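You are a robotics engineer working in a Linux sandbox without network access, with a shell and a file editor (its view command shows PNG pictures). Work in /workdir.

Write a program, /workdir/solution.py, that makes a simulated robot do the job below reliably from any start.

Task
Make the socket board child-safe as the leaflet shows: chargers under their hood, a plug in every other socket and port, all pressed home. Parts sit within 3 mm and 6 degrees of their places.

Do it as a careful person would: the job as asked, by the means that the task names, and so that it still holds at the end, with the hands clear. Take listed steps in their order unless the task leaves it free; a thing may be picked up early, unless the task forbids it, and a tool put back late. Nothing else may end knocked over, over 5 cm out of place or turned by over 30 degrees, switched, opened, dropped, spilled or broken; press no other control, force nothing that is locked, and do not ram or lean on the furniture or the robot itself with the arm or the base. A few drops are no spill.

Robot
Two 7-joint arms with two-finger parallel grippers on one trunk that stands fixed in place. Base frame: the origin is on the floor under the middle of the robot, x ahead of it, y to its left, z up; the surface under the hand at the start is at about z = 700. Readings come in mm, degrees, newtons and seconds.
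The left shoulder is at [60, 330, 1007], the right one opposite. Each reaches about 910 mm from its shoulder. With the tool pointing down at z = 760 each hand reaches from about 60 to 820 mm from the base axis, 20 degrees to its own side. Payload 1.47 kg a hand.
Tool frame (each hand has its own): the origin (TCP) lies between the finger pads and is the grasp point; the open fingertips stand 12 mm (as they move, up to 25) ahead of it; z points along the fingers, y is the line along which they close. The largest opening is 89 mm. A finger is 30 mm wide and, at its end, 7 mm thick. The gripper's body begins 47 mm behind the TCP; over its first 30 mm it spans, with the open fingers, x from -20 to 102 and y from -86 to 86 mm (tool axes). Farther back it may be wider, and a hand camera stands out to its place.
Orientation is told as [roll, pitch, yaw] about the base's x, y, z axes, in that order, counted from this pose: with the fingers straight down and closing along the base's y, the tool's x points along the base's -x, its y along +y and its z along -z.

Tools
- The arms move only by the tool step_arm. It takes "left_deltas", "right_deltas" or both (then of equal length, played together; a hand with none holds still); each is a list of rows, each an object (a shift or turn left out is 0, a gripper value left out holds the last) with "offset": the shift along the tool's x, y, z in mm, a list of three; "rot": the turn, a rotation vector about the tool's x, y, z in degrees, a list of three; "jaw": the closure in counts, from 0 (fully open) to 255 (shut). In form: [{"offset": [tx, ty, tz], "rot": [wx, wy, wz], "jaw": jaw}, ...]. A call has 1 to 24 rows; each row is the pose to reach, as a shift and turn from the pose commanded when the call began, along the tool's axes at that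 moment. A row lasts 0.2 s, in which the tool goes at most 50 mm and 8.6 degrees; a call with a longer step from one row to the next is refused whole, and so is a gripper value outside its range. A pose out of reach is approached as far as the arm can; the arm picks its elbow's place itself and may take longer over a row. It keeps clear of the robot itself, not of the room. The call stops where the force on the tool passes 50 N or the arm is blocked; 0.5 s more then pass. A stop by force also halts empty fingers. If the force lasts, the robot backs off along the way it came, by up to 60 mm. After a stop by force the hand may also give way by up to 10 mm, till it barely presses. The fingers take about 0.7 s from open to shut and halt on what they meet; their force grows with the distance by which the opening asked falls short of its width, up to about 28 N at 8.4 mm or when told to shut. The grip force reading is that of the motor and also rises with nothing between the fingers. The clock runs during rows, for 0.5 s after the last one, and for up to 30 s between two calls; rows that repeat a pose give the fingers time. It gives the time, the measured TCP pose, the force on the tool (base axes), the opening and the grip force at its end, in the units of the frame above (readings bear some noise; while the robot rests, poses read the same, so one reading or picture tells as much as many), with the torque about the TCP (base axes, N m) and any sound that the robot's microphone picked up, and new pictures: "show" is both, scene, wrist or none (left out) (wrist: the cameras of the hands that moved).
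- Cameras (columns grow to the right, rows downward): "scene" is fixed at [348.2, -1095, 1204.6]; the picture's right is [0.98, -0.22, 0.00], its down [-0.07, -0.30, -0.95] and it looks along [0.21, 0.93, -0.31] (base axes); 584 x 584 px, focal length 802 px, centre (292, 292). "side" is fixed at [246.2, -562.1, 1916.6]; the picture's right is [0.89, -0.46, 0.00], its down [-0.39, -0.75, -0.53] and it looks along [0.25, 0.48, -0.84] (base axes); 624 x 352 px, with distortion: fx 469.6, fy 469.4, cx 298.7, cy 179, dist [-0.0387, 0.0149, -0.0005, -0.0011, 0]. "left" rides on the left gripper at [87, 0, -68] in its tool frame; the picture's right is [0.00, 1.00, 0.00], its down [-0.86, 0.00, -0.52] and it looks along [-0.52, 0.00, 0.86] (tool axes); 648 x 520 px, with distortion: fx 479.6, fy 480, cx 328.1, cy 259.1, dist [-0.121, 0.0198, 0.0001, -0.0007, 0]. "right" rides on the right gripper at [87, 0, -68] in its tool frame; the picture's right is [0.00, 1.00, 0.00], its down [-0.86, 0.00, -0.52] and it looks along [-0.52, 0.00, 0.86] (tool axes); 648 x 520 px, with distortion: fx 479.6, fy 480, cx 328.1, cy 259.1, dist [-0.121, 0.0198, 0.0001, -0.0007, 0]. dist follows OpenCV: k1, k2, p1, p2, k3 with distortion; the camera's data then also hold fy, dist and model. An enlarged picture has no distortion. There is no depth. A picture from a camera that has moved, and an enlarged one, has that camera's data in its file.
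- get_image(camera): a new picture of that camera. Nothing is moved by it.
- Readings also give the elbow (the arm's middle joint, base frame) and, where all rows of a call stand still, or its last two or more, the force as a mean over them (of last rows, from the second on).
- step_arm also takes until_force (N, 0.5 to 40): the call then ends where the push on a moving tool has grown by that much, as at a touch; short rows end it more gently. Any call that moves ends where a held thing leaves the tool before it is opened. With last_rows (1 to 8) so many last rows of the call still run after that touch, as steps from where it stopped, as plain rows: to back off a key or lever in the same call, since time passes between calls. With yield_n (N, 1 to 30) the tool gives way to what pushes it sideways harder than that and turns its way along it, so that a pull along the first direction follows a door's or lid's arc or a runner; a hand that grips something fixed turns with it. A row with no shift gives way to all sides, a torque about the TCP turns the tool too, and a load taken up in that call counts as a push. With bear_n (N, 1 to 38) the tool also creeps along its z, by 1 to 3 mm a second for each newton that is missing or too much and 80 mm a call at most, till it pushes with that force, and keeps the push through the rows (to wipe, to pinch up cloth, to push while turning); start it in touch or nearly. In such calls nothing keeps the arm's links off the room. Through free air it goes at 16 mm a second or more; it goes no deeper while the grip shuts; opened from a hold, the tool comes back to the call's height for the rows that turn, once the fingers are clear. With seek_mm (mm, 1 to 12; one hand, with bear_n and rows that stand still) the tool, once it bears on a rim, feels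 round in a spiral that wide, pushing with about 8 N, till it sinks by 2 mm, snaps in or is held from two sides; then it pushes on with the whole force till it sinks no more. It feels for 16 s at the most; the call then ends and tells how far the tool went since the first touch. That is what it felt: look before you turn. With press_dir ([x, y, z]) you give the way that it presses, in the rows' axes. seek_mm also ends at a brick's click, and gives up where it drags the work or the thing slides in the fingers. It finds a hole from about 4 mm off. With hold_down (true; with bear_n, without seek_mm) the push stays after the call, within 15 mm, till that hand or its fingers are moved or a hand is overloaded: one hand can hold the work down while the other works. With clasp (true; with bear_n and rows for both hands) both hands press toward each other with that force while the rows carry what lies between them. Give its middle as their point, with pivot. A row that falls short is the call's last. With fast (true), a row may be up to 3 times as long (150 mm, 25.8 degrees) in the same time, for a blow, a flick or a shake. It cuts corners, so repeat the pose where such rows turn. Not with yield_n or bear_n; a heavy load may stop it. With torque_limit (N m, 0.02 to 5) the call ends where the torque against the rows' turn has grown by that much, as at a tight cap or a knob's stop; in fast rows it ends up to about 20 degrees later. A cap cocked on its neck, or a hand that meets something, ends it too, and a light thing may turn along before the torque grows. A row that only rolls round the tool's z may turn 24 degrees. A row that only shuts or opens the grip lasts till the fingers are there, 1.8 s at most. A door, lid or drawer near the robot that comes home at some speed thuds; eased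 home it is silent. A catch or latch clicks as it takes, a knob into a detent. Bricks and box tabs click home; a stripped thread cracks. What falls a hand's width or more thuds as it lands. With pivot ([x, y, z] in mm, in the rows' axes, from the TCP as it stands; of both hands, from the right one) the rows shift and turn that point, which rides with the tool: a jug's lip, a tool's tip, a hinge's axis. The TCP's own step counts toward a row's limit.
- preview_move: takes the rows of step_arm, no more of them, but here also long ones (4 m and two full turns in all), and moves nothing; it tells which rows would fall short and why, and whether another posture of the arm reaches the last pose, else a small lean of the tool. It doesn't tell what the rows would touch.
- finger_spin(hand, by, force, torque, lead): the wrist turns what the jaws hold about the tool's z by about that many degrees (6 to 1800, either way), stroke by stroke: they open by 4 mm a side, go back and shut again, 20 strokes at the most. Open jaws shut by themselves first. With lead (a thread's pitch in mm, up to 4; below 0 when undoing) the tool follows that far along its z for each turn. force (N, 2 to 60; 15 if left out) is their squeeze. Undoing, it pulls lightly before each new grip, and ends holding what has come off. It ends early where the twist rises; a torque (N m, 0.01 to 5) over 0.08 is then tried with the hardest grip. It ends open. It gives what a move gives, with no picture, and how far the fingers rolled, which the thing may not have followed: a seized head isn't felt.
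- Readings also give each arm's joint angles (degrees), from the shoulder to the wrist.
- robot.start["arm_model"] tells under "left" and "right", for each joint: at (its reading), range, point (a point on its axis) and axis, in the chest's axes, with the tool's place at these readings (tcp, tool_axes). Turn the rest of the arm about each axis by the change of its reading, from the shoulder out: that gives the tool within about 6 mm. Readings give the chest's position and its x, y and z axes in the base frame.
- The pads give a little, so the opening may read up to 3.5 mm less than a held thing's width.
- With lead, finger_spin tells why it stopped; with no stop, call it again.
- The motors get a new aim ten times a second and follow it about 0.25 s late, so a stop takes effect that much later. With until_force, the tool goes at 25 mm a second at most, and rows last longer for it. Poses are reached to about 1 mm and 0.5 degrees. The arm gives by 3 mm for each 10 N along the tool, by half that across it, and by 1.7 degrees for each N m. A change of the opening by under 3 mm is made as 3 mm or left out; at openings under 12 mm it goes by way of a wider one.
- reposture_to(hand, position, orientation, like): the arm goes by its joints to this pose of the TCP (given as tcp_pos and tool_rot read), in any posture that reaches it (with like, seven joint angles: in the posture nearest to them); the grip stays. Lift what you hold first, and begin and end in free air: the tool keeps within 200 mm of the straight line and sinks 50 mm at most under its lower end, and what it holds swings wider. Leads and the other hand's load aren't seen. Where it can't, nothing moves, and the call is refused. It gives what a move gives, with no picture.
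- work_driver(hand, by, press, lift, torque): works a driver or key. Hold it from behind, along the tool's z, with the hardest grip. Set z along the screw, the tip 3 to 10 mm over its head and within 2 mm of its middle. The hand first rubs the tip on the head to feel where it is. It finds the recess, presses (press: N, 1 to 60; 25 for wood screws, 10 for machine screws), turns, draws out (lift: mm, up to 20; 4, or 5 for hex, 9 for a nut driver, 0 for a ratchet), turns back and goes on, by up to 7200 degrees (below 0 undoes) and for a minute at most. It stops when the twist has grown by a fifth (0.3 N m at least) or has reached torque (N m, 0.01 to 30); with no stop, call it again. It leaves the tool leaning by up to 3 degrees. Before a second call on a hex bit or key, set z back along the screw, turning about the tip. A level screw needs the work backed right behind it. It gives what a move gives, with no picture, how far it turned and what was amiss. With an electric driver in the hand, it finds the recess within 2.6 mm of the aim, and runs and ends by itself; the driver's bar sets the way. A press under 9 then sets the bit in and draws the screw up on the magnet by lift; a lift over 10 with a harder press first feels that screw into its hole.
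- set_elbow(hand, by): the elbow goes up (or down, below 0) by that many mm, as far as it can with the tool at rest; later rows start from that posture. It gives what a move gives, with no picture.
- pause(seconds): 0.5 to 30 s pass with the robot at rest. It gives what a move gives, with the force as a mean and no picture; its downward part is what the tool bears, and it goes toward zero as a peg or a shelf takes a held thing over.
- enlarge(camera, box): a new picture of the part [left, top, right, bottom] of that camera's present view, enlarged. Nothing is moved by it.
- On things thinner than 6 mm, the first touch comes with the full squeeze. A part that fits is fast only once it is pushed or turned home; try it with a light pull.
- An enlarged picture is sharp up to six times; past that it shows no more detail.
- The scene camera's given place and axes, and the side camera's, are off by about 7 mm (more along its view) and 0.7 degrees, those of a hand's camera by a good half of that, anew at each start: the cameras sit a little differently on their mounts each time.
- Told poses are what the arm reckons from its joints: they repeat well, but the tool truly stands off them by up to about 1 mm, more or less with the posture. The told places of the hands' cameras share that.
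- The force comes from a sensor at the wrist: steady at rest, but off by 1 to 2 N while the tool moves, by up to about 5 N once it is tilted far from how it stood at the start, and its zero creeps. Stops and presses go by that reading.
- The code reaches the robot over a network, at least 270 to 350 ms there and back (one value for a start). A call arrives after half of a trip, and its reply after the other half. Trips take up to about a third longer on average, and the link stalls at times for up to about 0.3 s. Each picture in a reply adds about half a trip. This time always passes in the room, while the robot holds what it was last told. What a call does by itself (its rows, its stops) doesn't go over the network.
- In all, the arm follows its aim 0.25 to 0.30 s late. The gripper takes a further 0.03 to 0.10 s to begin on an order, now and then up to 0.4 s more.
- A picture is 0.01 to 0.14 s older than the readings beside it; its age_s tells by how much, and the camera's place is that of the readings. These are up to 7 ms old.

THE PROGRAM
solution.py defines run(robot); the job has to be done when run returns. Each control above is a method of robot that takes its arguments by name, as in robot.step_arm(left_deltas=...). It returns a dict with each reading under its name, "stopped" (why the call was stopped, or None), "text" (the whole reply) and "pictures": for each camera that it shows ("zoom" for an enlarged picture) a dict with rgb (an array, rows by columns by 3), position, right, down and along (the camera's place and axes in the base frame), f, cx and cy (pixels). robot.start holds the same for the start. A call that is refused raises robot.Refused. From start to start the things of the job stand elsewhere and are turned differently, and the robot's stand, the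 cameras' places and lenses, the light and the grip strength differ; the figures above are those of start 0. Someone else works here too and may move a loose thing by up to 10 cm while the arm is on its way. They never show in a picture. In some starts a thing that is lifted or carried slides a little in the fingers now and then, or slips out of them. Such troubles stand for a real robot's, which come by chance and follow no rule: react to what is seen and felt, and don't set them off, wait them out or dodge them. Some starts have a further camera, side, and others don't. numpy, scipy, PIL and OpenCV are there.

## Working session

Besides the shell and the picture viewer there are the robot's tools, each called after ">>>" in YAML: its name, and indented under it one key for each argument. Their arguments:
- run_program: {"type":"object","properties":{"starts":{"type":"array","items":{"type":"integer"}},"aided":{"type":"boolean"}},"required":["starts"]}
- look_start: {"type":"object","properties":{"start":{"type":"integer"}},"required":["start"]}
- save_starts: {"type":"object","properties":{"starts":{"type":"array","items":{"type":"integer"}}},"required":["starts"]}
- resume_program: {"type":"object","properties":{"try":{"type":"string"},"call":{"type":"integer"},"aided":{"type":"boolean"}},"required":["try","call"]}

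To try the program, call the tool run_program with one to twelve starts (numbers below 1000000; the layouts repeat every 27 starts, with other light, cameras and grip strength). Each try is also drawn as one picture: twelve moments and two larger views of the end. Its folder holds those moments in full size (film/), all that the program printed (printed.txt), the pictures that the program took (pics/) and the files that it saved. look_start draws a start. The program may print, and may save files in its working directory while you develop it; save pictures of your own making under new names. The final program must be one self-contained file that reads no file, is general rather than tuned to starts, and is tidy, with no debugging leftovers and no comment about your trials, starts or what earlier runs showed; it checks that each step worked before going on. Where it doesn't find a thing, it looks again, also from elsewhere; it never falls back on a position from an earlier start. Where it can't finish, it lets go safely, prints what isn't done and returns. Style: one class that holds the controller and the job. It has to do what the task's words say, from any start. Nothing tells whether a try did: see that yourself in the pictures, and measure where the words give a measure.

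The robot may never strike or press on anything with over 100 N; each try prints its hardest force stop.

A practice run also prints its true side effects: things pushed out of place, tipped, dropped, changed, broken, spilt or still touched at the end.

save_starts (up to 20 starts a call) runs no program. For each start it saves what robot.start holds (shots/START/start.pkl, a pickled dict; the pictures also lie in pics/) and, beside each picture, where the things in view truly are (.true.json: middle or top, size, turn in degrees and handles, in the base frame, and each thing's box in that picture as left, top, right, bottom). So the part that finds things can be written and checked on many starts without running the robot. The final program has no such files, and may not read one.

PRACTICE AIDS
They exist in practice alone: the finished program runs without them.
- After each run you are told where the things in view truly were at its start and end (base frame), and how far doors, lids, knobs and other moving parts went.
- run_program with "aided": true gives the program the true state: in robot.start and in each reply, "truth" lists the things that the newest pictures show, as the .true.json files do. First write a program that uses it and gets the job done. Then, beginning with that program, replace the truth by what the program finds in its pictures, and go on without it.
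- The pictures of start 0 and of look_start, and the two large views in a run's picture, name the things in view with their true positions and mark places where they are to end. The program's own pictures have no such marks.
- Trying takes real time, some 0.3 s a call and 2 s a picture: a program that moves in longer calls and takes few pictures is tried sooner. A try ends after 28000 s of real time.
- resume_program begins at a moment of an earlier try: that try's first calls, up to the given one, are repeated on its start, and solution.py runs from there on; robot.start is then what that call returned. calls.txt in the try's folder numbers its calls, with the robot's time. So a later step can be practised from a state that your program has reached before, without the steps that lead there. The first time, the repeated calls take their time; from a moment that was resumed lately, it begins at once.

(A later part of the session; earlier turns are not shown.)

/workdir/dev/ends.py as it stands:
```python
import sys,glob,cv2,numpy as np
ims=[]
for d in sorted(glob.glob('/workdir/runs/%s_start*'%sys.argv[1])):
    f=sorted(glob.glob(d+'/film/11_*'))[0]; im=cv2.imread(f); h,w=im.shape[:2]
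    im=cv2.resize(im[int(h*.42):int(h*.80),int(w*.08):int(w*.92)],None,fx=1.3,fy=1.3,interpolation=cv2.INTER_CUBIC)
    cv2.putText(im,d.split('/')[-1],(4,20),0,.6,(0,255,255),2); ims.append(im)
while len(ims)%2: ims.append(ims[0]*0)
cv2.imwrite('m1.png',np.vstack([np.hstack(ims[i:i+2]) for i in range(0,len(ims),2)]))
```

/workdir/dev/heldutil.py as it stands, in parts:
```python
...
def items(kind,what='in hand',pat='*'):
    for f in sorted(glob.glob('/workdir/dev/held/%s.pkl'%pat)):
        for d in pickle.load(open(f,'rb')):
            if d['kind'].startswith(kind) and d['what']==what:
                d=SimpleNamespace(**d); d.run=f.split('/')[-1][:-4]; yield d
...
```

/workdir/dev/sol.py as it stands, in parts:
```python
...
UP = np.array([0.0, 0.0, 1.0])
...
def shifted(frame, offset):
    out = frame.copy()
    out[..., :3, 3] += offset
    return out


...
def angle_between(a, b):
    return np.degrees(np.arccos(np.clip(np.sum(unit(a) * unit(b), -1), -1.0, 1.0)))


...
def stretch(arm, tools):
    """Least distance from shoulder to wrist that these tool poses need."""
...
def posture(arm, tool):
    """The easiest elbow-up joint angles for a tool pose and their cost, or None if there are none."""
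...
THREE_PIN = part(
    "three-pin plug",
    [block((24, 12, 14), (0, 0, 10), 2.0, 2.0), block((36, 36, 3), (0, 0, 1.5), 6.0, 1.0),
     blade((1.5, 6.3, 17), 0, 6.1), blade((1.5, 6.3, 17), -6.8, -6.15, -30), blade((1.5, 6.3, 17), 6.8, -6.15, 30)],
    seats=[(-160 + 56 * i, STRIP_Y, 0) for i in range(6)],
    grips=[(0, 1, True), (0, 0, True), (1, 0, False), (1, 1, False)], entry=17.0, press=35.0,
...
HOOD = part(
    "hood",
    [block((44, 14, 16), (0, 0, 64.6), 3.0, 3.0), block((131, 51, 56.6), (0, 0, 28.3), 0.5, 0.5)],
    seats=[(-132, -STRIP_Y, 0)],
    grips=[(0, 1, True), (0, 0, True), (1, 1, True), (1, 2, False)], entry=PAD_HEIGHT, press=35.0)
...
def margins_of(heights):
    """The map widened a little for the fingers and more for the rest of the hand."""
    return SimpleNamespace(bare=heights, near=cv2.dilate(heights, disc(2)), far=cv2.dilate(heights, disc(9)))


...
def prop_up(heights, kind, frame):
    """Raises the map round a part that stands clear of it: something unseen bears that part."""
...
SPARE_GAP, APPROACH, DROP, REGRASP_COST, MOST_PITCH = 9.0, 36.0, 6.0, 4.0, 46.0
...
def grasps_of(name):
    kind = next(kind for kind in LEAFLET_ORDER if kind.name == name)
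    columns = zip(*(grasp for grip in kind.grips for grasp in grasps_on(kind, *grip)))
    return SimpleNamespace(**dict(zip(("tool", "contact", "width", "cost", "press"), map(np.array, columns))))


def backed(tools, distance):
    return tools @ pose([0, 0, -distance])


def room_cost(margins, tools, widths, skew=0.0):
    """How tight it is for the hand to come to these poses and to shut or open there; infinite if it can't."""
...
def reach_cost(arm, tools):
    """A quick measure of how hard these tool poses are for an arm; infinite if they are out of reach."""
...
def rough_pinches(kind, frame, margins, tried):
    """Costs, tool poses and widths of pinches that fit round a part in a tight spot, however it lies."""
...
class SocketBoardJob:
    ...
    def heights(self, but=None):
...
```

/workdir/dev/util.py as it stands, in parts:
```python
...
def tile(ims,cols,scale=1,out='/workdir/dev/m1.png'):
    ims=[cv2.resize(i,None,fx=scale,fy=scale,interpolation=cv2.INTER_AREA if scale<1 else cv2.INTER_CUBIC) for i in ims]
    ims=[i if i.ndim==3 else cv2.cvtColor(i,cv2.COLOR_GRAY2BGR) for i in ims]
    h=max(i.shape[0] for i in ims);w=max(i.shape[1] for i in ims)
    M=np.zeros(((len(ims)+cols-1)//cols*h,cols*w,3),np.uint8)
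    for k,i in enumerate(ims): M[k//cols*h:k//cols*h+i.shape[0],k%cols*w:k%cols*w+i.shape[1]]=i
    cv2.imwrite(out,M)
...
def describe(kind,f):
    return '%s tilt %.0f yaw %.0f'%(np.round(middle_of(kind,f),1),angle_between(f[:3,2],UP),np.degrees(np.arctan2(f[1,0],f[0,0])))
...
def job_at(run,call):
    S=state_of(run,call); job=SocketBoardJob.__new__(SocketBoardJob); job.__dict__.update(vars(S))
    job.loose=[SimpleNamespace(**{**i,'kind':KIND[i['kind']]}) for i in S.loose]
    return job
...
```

>>> run_program:
  starts: [36,37,39,40,41,42]

```text
start 36: the program ran to its end; ended at 1070 s after 681 calls; force stops 0; side effects: none; picture: runs/024_start36/film.png
truly, at the start (base frame, mm): socket board middle [611.0, 100.0, 740.0], turned -150.0 degrees; wall charger middle [536.0, 505.0, 747.0], turned -90.0 degrees; wall charger middle [600.0, 505.0, 747.0], turned -90.0 degrees; wall charger middle [664.0, 505.0, 747.0], turned -90.0 degrees; three-pin safety plug middle [652.0, 412.0, 735.0], turned -70.0 degrees; three-pin safety plug middle [879.0, 484.0, 732.0], turned 75.0 degrees; three-pin safety plug middle [568.0, 330.0, 732.0], turned -159.0 degrees; three-pin safety plug middle [745.0, 353.0, 732.0], turned -117.0 degrees; three-pin safety plug middle [728.0, 512.0, 732.0], turned -7.0 degrees; three-pin safety plug middle [798.0, 488.0, 732.0], turned -123.0 degrees; two-pin safety plug middle [550.0, -145.0, 735.0], turned -90.0 degrees; two-pin safety plug middle [605.0, -145.0, 735.0], turned -90.0 degrees; two-pin safety plug middle [660.0, -145.0, 735.0], turned -90.0 degrees; port plug middle [541.0, -220.0, 738.0], turned -90.0 degrees; port plug middle [587.0, -220.0, 738.0], turned -90.0 degrees; port plug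 middle [633.0, -220.0, 738.0], turned -90.0 degrees
truly, at the end (base frame, mm): socket board middle [610.0, 100.0, 740.0], turned -150.0 degrees; wall charger middle [730.0, 232.0, 778.0], turned -150.0 degrees; wall charger middle [696.0, 213.0, 777.0], turned 30.0 degrees; wall charger middle [662.0, 194.0, 777.0], turned 30.0 degrees; three-pin safety plug middle [716.0, 123.0, 757.0], turned -150.0 degrees; three-pin safety plug middle [522.0, 13.0, 757.0], turned -150.0 degrees; three-pin safety plug middle [765.0, 151.0, 757.0], turned -150.0 degrees; three-pin safety plug middle [619.0, 68.0, 757.0], turned -150.0 degrees; three-pin safety plug middle [668.0, 96.0, 757.0], turned -150.0 degrees; three-pin safety plug middle [570.0, 40.0, 757.0], turned -150.0 degrees; two-pin safety plug middle [617.0, 168.0, 758.0], turned -150.0 degrees; two-pin safety plug middle [580.0, 148.0, 758.0], turned -151.0 degrees; two-pin safety plug middle [544.0, 127.0, 757.0], turned 30.0 degrees; port plug middle [506.0, 105.0, 760.0], turned 29.0 degrees; port plug middle [454.0, 75.0, 760.0], turned -150.0 degrees; port plug middle [480.0, 90.0, 760.0], turned 30.0 degrees
All parts are seated.
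time 1069.7 calls 682

start 37: the program ran to its end; ended at 660 s after 366 calls; force stops 0; side effects: none; picture: runs/024_start37/film.png
truly, at the start (base frame, mm): socket board middle [663.0, -70.0, 740.0], turned -90.0 degrees; wall charger middle [536.0, 305.0, 747.0], turned -90.0 degrees; wall charger middle [600.0, 305.0, 747.0], turned -90.0 degrees; wall charger middle [664.0, 305.0, 747.0], turned -90.0 degrees; three-pin safety plug middle [706.0, 393.0, 717.0], turned 62.0 degrees; three-pin safety plug middle [764.0, 278.0, 732.0], turned 25.0 degrees; three-pin safety plug middle [884.0, 181.0, 732.0], turned -165.0 degrees; three-pin safety plug middle [816.0, 55.0, 732.0], turned -4.0 degrees; three-pin safety plug middle [706.0, 208.0, 735.0], turned 168.0 degrees; three-pin safety plug middle [853.0, 265.0, 732.0], turned -170.0 degrees; two-pin safety plug middle [550.0, -345.0, 735.0], turned -90.0 degrees; two-pin safety plug middle [605.0, -345.0, 735.0], turned -90.0 degrees; two-pin safety plug middle [660.0, -345.0, 735.0], turned -90.0 degrees; port plug middle [541.0, -420.0, 738.0], turned -90.0 degrees; port plug middle [587.0, -420.0, 738.0], turned -90.0 degrees; port plug middle [633.0, -420.0, 738.0], turned -90.0 degrees
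truly, at the end (base frame, mm): socket board middle [662.0, -70.0, 740.0], turned -90.0 degrees; wall charger middle [536.0, 305.0, 747.0], turned -90.0 degrees; wall charger middle [600.0, 305.0, 747.0], turned -90.0 degrees; wall charger middle [664.0, 305.0, 747.0], turned -90.0 degrees; three-pin safety plug middle [694.0, 91.0, 757.0], turned -90.0 degrees; three-pin safety plug middle [694.0, -21.0, 757.0], turned -90.0 degrees; three-pin safety plug middle [695.0, -133.0, 757.0], turned -90.0 degrees; three-pin safety plug middle [695.0, -78.0, 757.0], turned -90.0 degrees; three-pin safety plug middle [694.0, 35.0, 757.0], turned -90.0 degrees; three-pin safety plug middle [937.0, 255.0, 731.0], turned -154.0 degrees; two-pin safety plug middle [550.0, -345.0, 735.0], turned -90.0 degrees; two-pin safety plug middle [605.0, -345.0, 735.0], turned -90.0 degrees; two-pin safety plug middle [660.0, -345.0, 735.0], turned -90.0 degrees; port plug middle [541.0, -420.0, 738.0], turned -90.0 degrees; port plug middle [587.0, -420.0, 738.0], turned -90.0 degrees; port plug middle [633.0, -420.0, 738.0], turned -90.0 degrees
Setback: the three-pin plug is not seen where it was.
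Setback: the three-pin plug is not where it was.
Setback: there is no way to take the three-pin plug.
Setback: there is no way to take the three-pin plug.
Setback: there is no way to take the three-pin plug.
Setback: there is no way to take the three-pin plug.
Setback: there is no way to take the three-pin plug.
Setback: there is no way to take the three-pin plug.
Setback: there is no way to take the three-pin plug.
Setback: there is no way to take the three-pin plug.
aborted
time 659.0 calls 367

start 39: the program ran to its end; ended at 1267 s after 795 calls; force stops 0; side effects: none; picture: runs/024_start39/film.png
truly, at the start (base frame, mm): socket board middle [652.0, -143.0, 739.0], turned -1.0 degrees; wall charger middle [586.0, 355.0, 747.0], turned -90.0 degrees; wall charger middle [650.0, 355.0, 747.0], turned -90.0 degrees; wall charger middle [714.0, 355.0, 747.0], turned -90.0 degrees; three-pin safety plug middle [653.0, 97.0, 732.0], turned -79.0 degrees; three-pin safety plug middle [576.0, 161.0, 732.0], turned -103.0 degrees; three-pin safety plug middle [796.0, 350.0, 732.0], turned 11.0 degrees; three-pin safety plug middle [766.0, 123.0, 732.0], turned 42.0 degrees; three-pin safety plug middle [683.0, 449.0, 718.0], turned -32.0 degrees; three-pin safety plug middle [858.0, 306.0, 732.0], turned -160.0 degrees; two-pin safety plug middle [600.0, -295.0, 735.0], turned -90.0 degrees; two-pin safety plug middle [655.0, -295.0, 735.0], turned -90.0 degrees; two-pin safety plug middle [710.0, -295.0, 735.0], turned -90.0 degrees; port plug middle [591.0, -370.0, 738.0], turned -90.0 degrees; port plug middle [637.0, -370.0, 738.0], turned -90.0 degrees; port plug middle [683.0, -370.0, 738.0], turned -90.0 degrees
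truly, at the end (base frame, mm): socket board middle [647.0, -138.0, 739.0], turned 1.0 degrees; wall charger middle [477.0, -196.0, 775.0], turned -179.0 degrees; wall charger middle [555.0, -196.0, 776.0], turned -179.0 degrees; wall charger middle [517.0, -196.0, 775.0], turned 1.0 degrees; three-pin safety plug middle [710.0, -105.0, 756.0], turned 1.0 degrees; three-pin safety plug middle [654.0, -106.0, 756.0], turned 1.0 degrees; three-pin safety plug middle [542.0, -107.0, 755.0], turned 1.0 degrees; three-pin safety plug middle [598.0, -107.0, 755.0], turned 1.0 degrees; three-pin safety plug middle [766.0, -104.0, 757.0], turned 1.0 degrees; three-pin safety plug middle [486.0, -108.0, 755.0], turned 1.0 degrees; two-pin safety plug middle [691.0, -194.0, 757.0], turned -179.0 degrees; two-pin safety plug middle [649.0, -194.0, 756.0], turned -179.0 degrees; two-pin safety plug middle [607.0, -195.0, 756.0], turned -179.0 degrees; port plug middle [735.0, -193.0, 759.0], turned 1.0 degrees; port plug middle [765.0, -193.0, 760.0], turned -179.0 degrees; port plug middle [795.0, -192.0, 760.0], turned 1.0 degrees
Setback: the three-pin plug is not where it was.
Setback: the charger is not where it was.
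Setback: the hood has slipped out of the fingers.
All parts are seated.
time 1266.5 calls 796

start 40: the program ran to its end; ended at 1223 s after 761 calls; force stops 0; side effects: none; picture: runs/024_start40/film.png
truly, at the start (base frame, mm): socket board middle [544.0, -148.0, 739.0], turned 164.0 degrees; wall charger middle [536.0, 305.0, 747.0], turned -90.0 degrees; wall charger middle [600.0, 305.0, 747.0], turned -90.0 degrees; wall charger middle [664.0, 305.0, 747.0], turned -90.0 degrees; three-pin safety plug middle [615.0, 71.0, 732.0], turned -156.0 degrees; three-pin safety plug middle [774.0, 161.0, 731.0], turned -148.0 degrees; three-pin safety plug middle [748.0, 328.0, 732.0], turned -43.0 degrees; three-pin safety plug middle [562.0, 397.0, 717.0], turned 151.0 degrees; three-pin safety plug middle [732.0, 86.0, 732.0], turned 51.0 degrees; three-pin safety plug middle [825.0, 294.0, 732.0], turned -115.0 degrees; two-pin safety plug middle [550.0, -345.0, 735.0], turned -90.0 degrees; two-pin safety plug middle [605.0, -345.0, 735.0], turned -90.0 degrees; two-pin safety plug middle [660.0, -345.0, 735.0], turned -90.0 degrees; port plug middle [541.0, -420.0, 738.0], turned -90.0 degrees; port plug middle [587.0, -420.0, 738.0], turned -90.0 degrees; port plug middle [633.0, -420.0, 738.0], turned -90.0 degrees
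truly, at the end (base frame, mm): socket board middle [539.0, -150.0, 739.0], turned 165.0 degrees; wall charger middle [643.0, -120.0, 777.0], turned -16.0 degrees; wall charger middle [718.0, -141.0, 777.0], turned 165.0 degrees; wall charger middle [680.0, -131.0, 777.0], turned 165.0 degrees; three-pin safety plug middle [685.0, -223.0, 757.0], turned 165.0 degrees; three-pin safety plug middle [631.0, -208.0, 756.0], turned 165.0 degrees; three-pin safety plug middle [415.0, -149.0, 754.0], turned 165.0 degrees; three-pin safety plug middle [523.0, -179.0, 755.0], turned 165.0 degrees; three-pin safety plug middle [469.0, -164.0, 755.0], turned 165.0 degrees; three-pin safety plug middle [577.0, -193.0, 756.0], turned 165.0 degrees; two-pin safety plug middle [592.0, -107.0, 757.0], turned -15.0 degrees; two-pin safety plug middle [552.0, -95.0, 756.0], turned -16.0 degrees; two-pin safety plug middle [511.0, -84.0, 756.0], turned -15.0 degrees; port plug middle [469.0, -73.0, 758.0], turned -15.0 degrees; port plug middle [411.0, -57.0, 757.0], turned -16.0 degrees; port plug middle [440.0, -65.0, 758.0], turned 165.0 degrees
Setback: no free seat can be reached with the charger held so.
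Setback: there is no way to take the hood.
Setback: there is no way to take the hood.
Setback: there is no way to take the hood.
Setback: there is no way to take the hood.
Setback: there is no way to take the hood.
Setback: there is no way to take the hood.
Setback: there is no way to take the hood.
Setback: there is no way to take the hood.
Setback: there is no way to take the hood.
aborted
time 1222.2 calls 762

start 41: the program ran to its end; ended at 1222 s after 709 calls; force stops 0; side effects: none; picture: runs/024_start41/film.png
truly, at the start (base frame, mm): socket board middle [589.0, -54.0, 739.0], turned 1.0 degrees; wall charger middle [536.0, 305.0, 747.0], turned -90.0 degrees; wall charger middle [600.0, 305.0, 747.0], turned -90.0 degrees; wall charger middle [664.0, 305.0, 747.0], turned -90.0 degrees; three-pin safety plug middle [597.0, 112.0, 732.0], turned -115.0 degrees; three-pin safety plug middle [780.0, 276.0, 732.0], turned -88.0 degrees; three-pin safety plug middle [852.0, 255.0, 732.0], turned 170.0 degrees; three-pin safety plug middle [529.0, 102.0, 732.0], turned 86.0 degrees; three-pin safety plug middle [726.0, 428.0, 717.0], turned -22.0 degrees; three-pin safety plug middle [805.0, 328.0, 732.0], turned 100.0 degrees; two-pin safety plug middle [550.0, -345.0, 735.0], turned -90.0 degrees; two-pin safety plug middle [605.0, -345.0, 735.0], turned -90.0 degrees; two-pin safety plug middle [660.0, -345.0, 735.0], turned -90.0 degrees; port plug middle [541.0, -420.0, 738.0], turned -90.0 degrees; port plug middle [587.0, -420.0, 738.0], turned -90.0 degrees; port plug middle [633.0, -420.0, 738.0], turned -90.0 degrees
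truly, at the end (base frame, mm): socket board middle [583.0, -54.0, 739.0], turned 1.0 degrees; wall charger middle [492.0, -113.0, 776.0], turned -179.0 degrees; wall charger middle [453.0, -113.0, 775.0], turned -179.0 degrees; wall charger middle [414.0, -114.0, 775.0], turned -179.0 degrees; three-pin safety plug middle [646.0, -21.0, 756.0], turned 1.0 degrees; three-pin safety plug middle [534.0, -23.0, 755.0], turned 1.0 degrees; three-pin safety plug middle [422.0, -25.0, 755.0], turned 1.0 degrees; three-pin safety plug middle [702.0, -20.0, 757.0], turned 1.0 degrees; three-pin safety plug middle [590.0, -22.0, 756.0], turned 1.0 degrees; three-pin safety plug middle [478.0, -24.0, 755.0], turned 1.0 degrees; two-pin safety plug middle [628.0, -110.0, 757.0], turned -179.0 degrees; two-pin safety plug middle [586.0, -110.0, 756.0], turned -180.0 degrees; two-pin safety plug middle [544.0, -111.0, 756.0], turned -179.0 degrees; port plug middle [702.0, -108.0, 760.0], turned -179.0 degrees; port plug middle [732.0, -107.0, 760.0], turned -179.0 degrees; port plug middle [762.0, -107.0, 760.0], turned 2.0 degrees
All parts are seated.
time 1221.6 calls 710

start 42: the program ran to its end; ended at 1155 s after 741 calls; force stops 0; side effects: none; picture: runs/024_start42/film.png
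truly, at the start (base frame, mm): socket board middle [538.0, -71.0, 740.0], turned -105.0 degrees; wall charger middle [536.0, 305.0, 747.0], turned -90.0 degrees; wall charger middle [600.0, 305.0, 747.0], turned -90.0 degrees; wall charger middle [664.0, 305.0, 747.0], turned -90.0 degrees; three-pin safety plug middle [723.0, 322.0, 732.0], turned -177.0 degrees; three-pin safety plug middle [590.0, 208.0, 735.0], turned -90.0 degrees; three-pin safety plug middle [916.0, 193.0, 732.0], turned 60.0 degrees; three-pin safety plug middle [800.0, 329.0, 732.0], turned 148.0 degrees; three-pin safety plug middle [620.0, 434.0, 716.0], turned -69.0 degrees; three-pin safety plug middle [789.0, 269.0, 732.0], turned -74.0 degrees; two-pin safety plug middle [550.0, -345.0, 735.0], turned -90.0 degrees; two-pin safety plug middle [605.0, -345.0, 735.0], turned -90.0 degrees; two-pin safety plug middle [660.0, -345.0, 735.0], turned -90.0 degrees; port plug middle [541.0, -420.0, 738.0], turned -90.0 degrees; port plug middle [587.0, -420.0, 738.0], turned -90.0 degrees; port plug middle [633.0, -420.0, 738.0], turned -90.0 degrees
truly, at the end (base frame, mm): socket board middle [533.0, -70.0, 740.0], turned -105.0 degrees; wall charger middle [521.0, 108.0, 777.0], turned -105.0 degrees; wall charger middle [502.0, 33.0, 777.0], turned -104.0 degrees; wall charger middle [511.0, 71.0, 777.0], turned 75.0 degrees; three-pin safety plug middle [533.0, -194.0, 757.0], turned -105.0 degrees; three-pin safety plug middle [604.0, 77.0, 757.0], turned -105.0 degrees; three-pin safety plug middle [548.0, -140.0, 757.0], turned -105.0 degrees; three-pin safety plug middle [562.0, -86.0, 757.0], turned -105.0 degrees; three-pin safety plug middle [590.0, 22.0, 757.0], turned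 -105.0 degrees; three-pin safety plug middle [576.0, -32.0, 757.0], turned -105.0 degrees; two-pin safety plug middle [488.0, -17.0, 758.0], turned 75.0 degrees; two-pin safety plug middle [478.0, -58.0, 758.0], turned 75.0 degrees; two-pin safety plug middle [467.0, -99.0, 757.0], turned -105.0 degrees; port plug middle [456.0, -141.0, 760.0], turned -105.0 degrees; port plug middle [441.0, -199.0, 760.0], turned -103.0 degrees; port plug middle [449.0, -170.0, 760.0], turned 76.0 degrees
Setback: the three-pin plug is not seen where it was.
Setback: the three-pin plug is not where it was.
All parts are seated.
time 1155.1 calls 742
```

```bash
cd /workdir/dev; python sm.py 024 2>&1 | grep -E '^#|!!|S[2-9]|NOROUTE|hood|STOP|pop|HEARD' | cut -c1-250 | uniq -s 4 -w 12; python ends.py 024
```

```text
# 024_start36
597 hood i.89/t90 R:w56,p90>N i.91/t90 L:w44,p53>N i.89/t0 L:w51,p0>0 seek snap S0.5/.99
# 024_start37
191 three i.96/t1 L:w12,p23>N b0.00 !!@202 the three-pin plug is not seen where it was!! 
261 three i.00/t62 !!@270 the three-pin plug is not where it was!! L13431 
289 three i.79/t60 NOPLAN !!@296 there is no way to take the three-pin plug!! 
296 three i.86/t60 NOPLAN !!@306 there is no way to take the three-pin plug!! 
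316 three i.94/t60 NOPLAN !!@326 there is no way to take the three-pin plug!! 
326 three i.85/t61 NOPLAN !!@336 there is no way to take the three-pin plug!! 
336 three i.86/t60 NOPLAN !!@346 there is no way to take the three-pin plug!! 
346 three i.88/t60 NOPLAN !!@356 there is no way to take the three-pin plug!! 
356 three i.92/t60 NOPLAN !!@366 there is no way to take the three-pin plug!!
# 024_start39
121 three i.11/t60 !!@128 the three-pin plug is not where it was!! L43431 
552 charg i.20/t3 !!@559 the charger is not where it was!! L00031 
688 hood i.95/t90 R:w56,p90>N STOP@704( hand): the held thing left the tool; the ) !!@704 the hood has slipped out of the fingers!! L00001 
725 hood i.94/t90 R:w56,p90>N i.84/t90 R:w14,p23>0 snap S0.0/.95
# 024_start40
585 charg i.84/t1 L:w34,p23>1 h.80(-3,0|0)@598 !!@598 no free seat can be reached with the charger held so!! L00011 
663 hood i.94/t90 NOPLAN !!@673 there is no way to take the hood!! 
673 hood i.93/t90 NOPLAN !!@684 there is no way to take the hood!! 
684 hood i.94/t90 NOPLAN !!@695 there is no way to take the hood!! 
695 hood i.95/t90 NOPLAN !!@706 there is no way to take the hood!! 
706 hood i.94/t90 NOPLAN !!@717 there is no way to take the hood!! 
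739 hood i.95/t90 NOPLAN !!@750 there is no way to take the hood!! 
750 hood i.94/t90 NOPLAN !!@761 there is no way to take the hood!!
# 024_start41
641 hood i.98/t90 R:w56,p90>N i.80/t90 L:w14,p23>0 seek snap S0.6/.94
# 024_start42
139 three i.90/t2 L:w12,p0>2 b0.07 !!@150 the three-pin plug is not seen where it was!! 
271 three i.04/t64 !!@282 the three-pin plug is not where it was!! L13431 
678 hood i.91/t90 R:w56,p90>N i.89/t90 R:w44,p23>0 seek snap S0.0/.91
```

View /workdir/dev/m1.png

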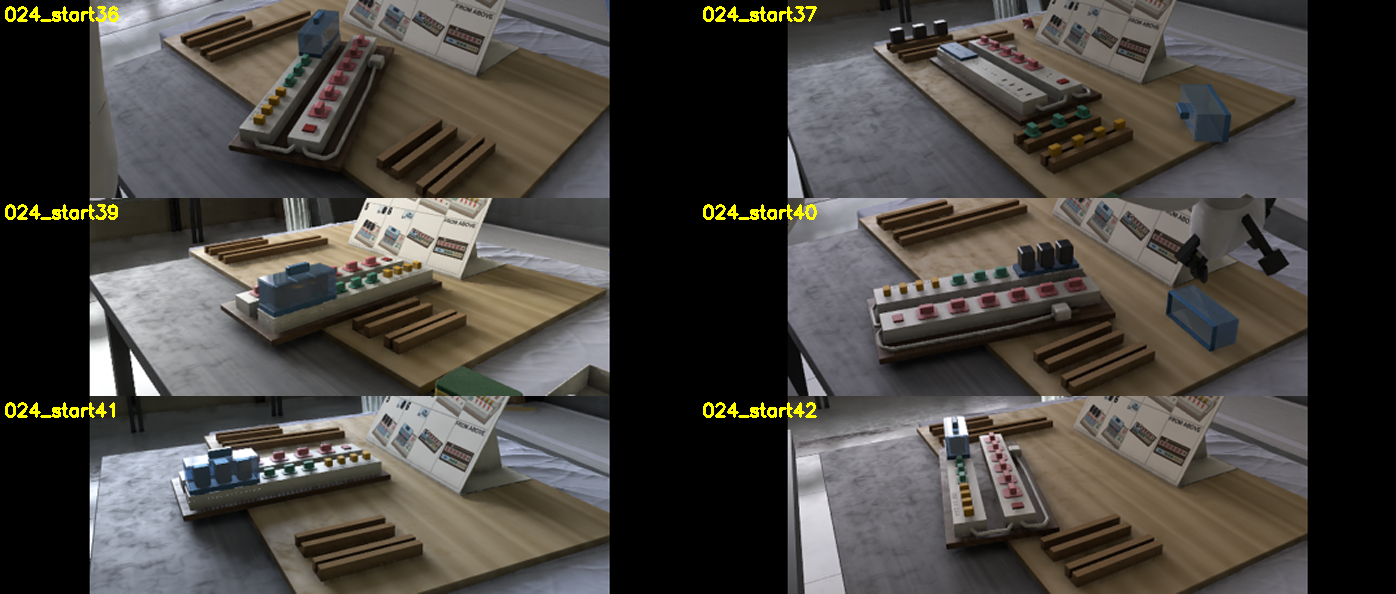

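```bash
cd /workdir/dev; cat > t26.py <<'E'
from util import *
def scene_of(run,c,kind):
    job=job_at('/workdir/runs/'+run,c); item=[i for i in job.loose if i.kind is kind][0]
    return job,item,(margins_of(prop_up(job.heights(item),kind,item.frame)),job.mat,job.level,[])
if __name__=='__main__':
  ims=[]
  for run,c,kind in (('024_start37',306,THREE_PIN),('024_start40',684,HOOD)):
    job,item,scene=scene_of(run,c,kind); f=item.frame; print(describe(kind,f),f[:3,2],'leaflet',job.leaflet[:3,3])
    G=grasps_of(kind.name); T=f@G.tool; room=room_cost(scene[0],T,G.width); ok=np.isfinite(room)
    for h,arm in job.arms.items():
        r=reach_cost(arm,T); print(h,'room ok',ok.sum(),'reach ok',(ok&np.isfinite(r)).sum(),'least stretch',np.sort(stretch(arm,T[ok]))[:3])
        for i in np.flatnonzero(ok&np.isfinite(r))[:400:12]:
            P=[posture(arm,w) for w in (T[i],backed(T[i],APPROACH),shifted(T[i],UP*40))]
            print('   w',G.width[i],'tilt %.0f'%angle_between(T[i][:3,2],-UP),'stretch %.0f'%stretch(arm,T[i]),[p and round(p.cost,1) for p in P])
    P=list(rough_pinches(kind,f,scene[0],[])); print('rough',len(P),sorted(float(stretch(job.arms['left' if kind is THREE_PIN else 'right'],p[1])) for p in P)[:3])
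    H=job.heights(); im=cv2.applyColorMap(np.uint8(np.clip((H-695)*2.5,0,255)),cv2.COLORMAP_JET); ims.append(im[150:800,150:560])
  tile(ims,2,0.8)
E
python t26.py
```

```text
[941.  258.3 732.6] tilt 60 yaw -155 [0.78 0.37 0.49] leaflet [886.   -72.   714.62]
left room ok 473 reach ok 0 least stretch [656.13 657.32 661.28]
right room ok 473 reach ok 0 least stretch [812.38 814.09 815.48]
rough 4547 [639.7369756570154, 640.1474805640034, 640.3287325520847]
[ 827.6 -412.7  741.5] tilt 90 yaw 82 [ 0.99 -0.14  0.  ] leaflet [886.   -76.   714.73]
left room ok 186 reach ok 0 least stretch [867.54 871.82 873.09]
right room ok 186 reach ok 0 least stretch [694.68 694.68 694.7 ]
rough 327 [701.3448327286696, 701.3448327286696, 701.350083303771]
```

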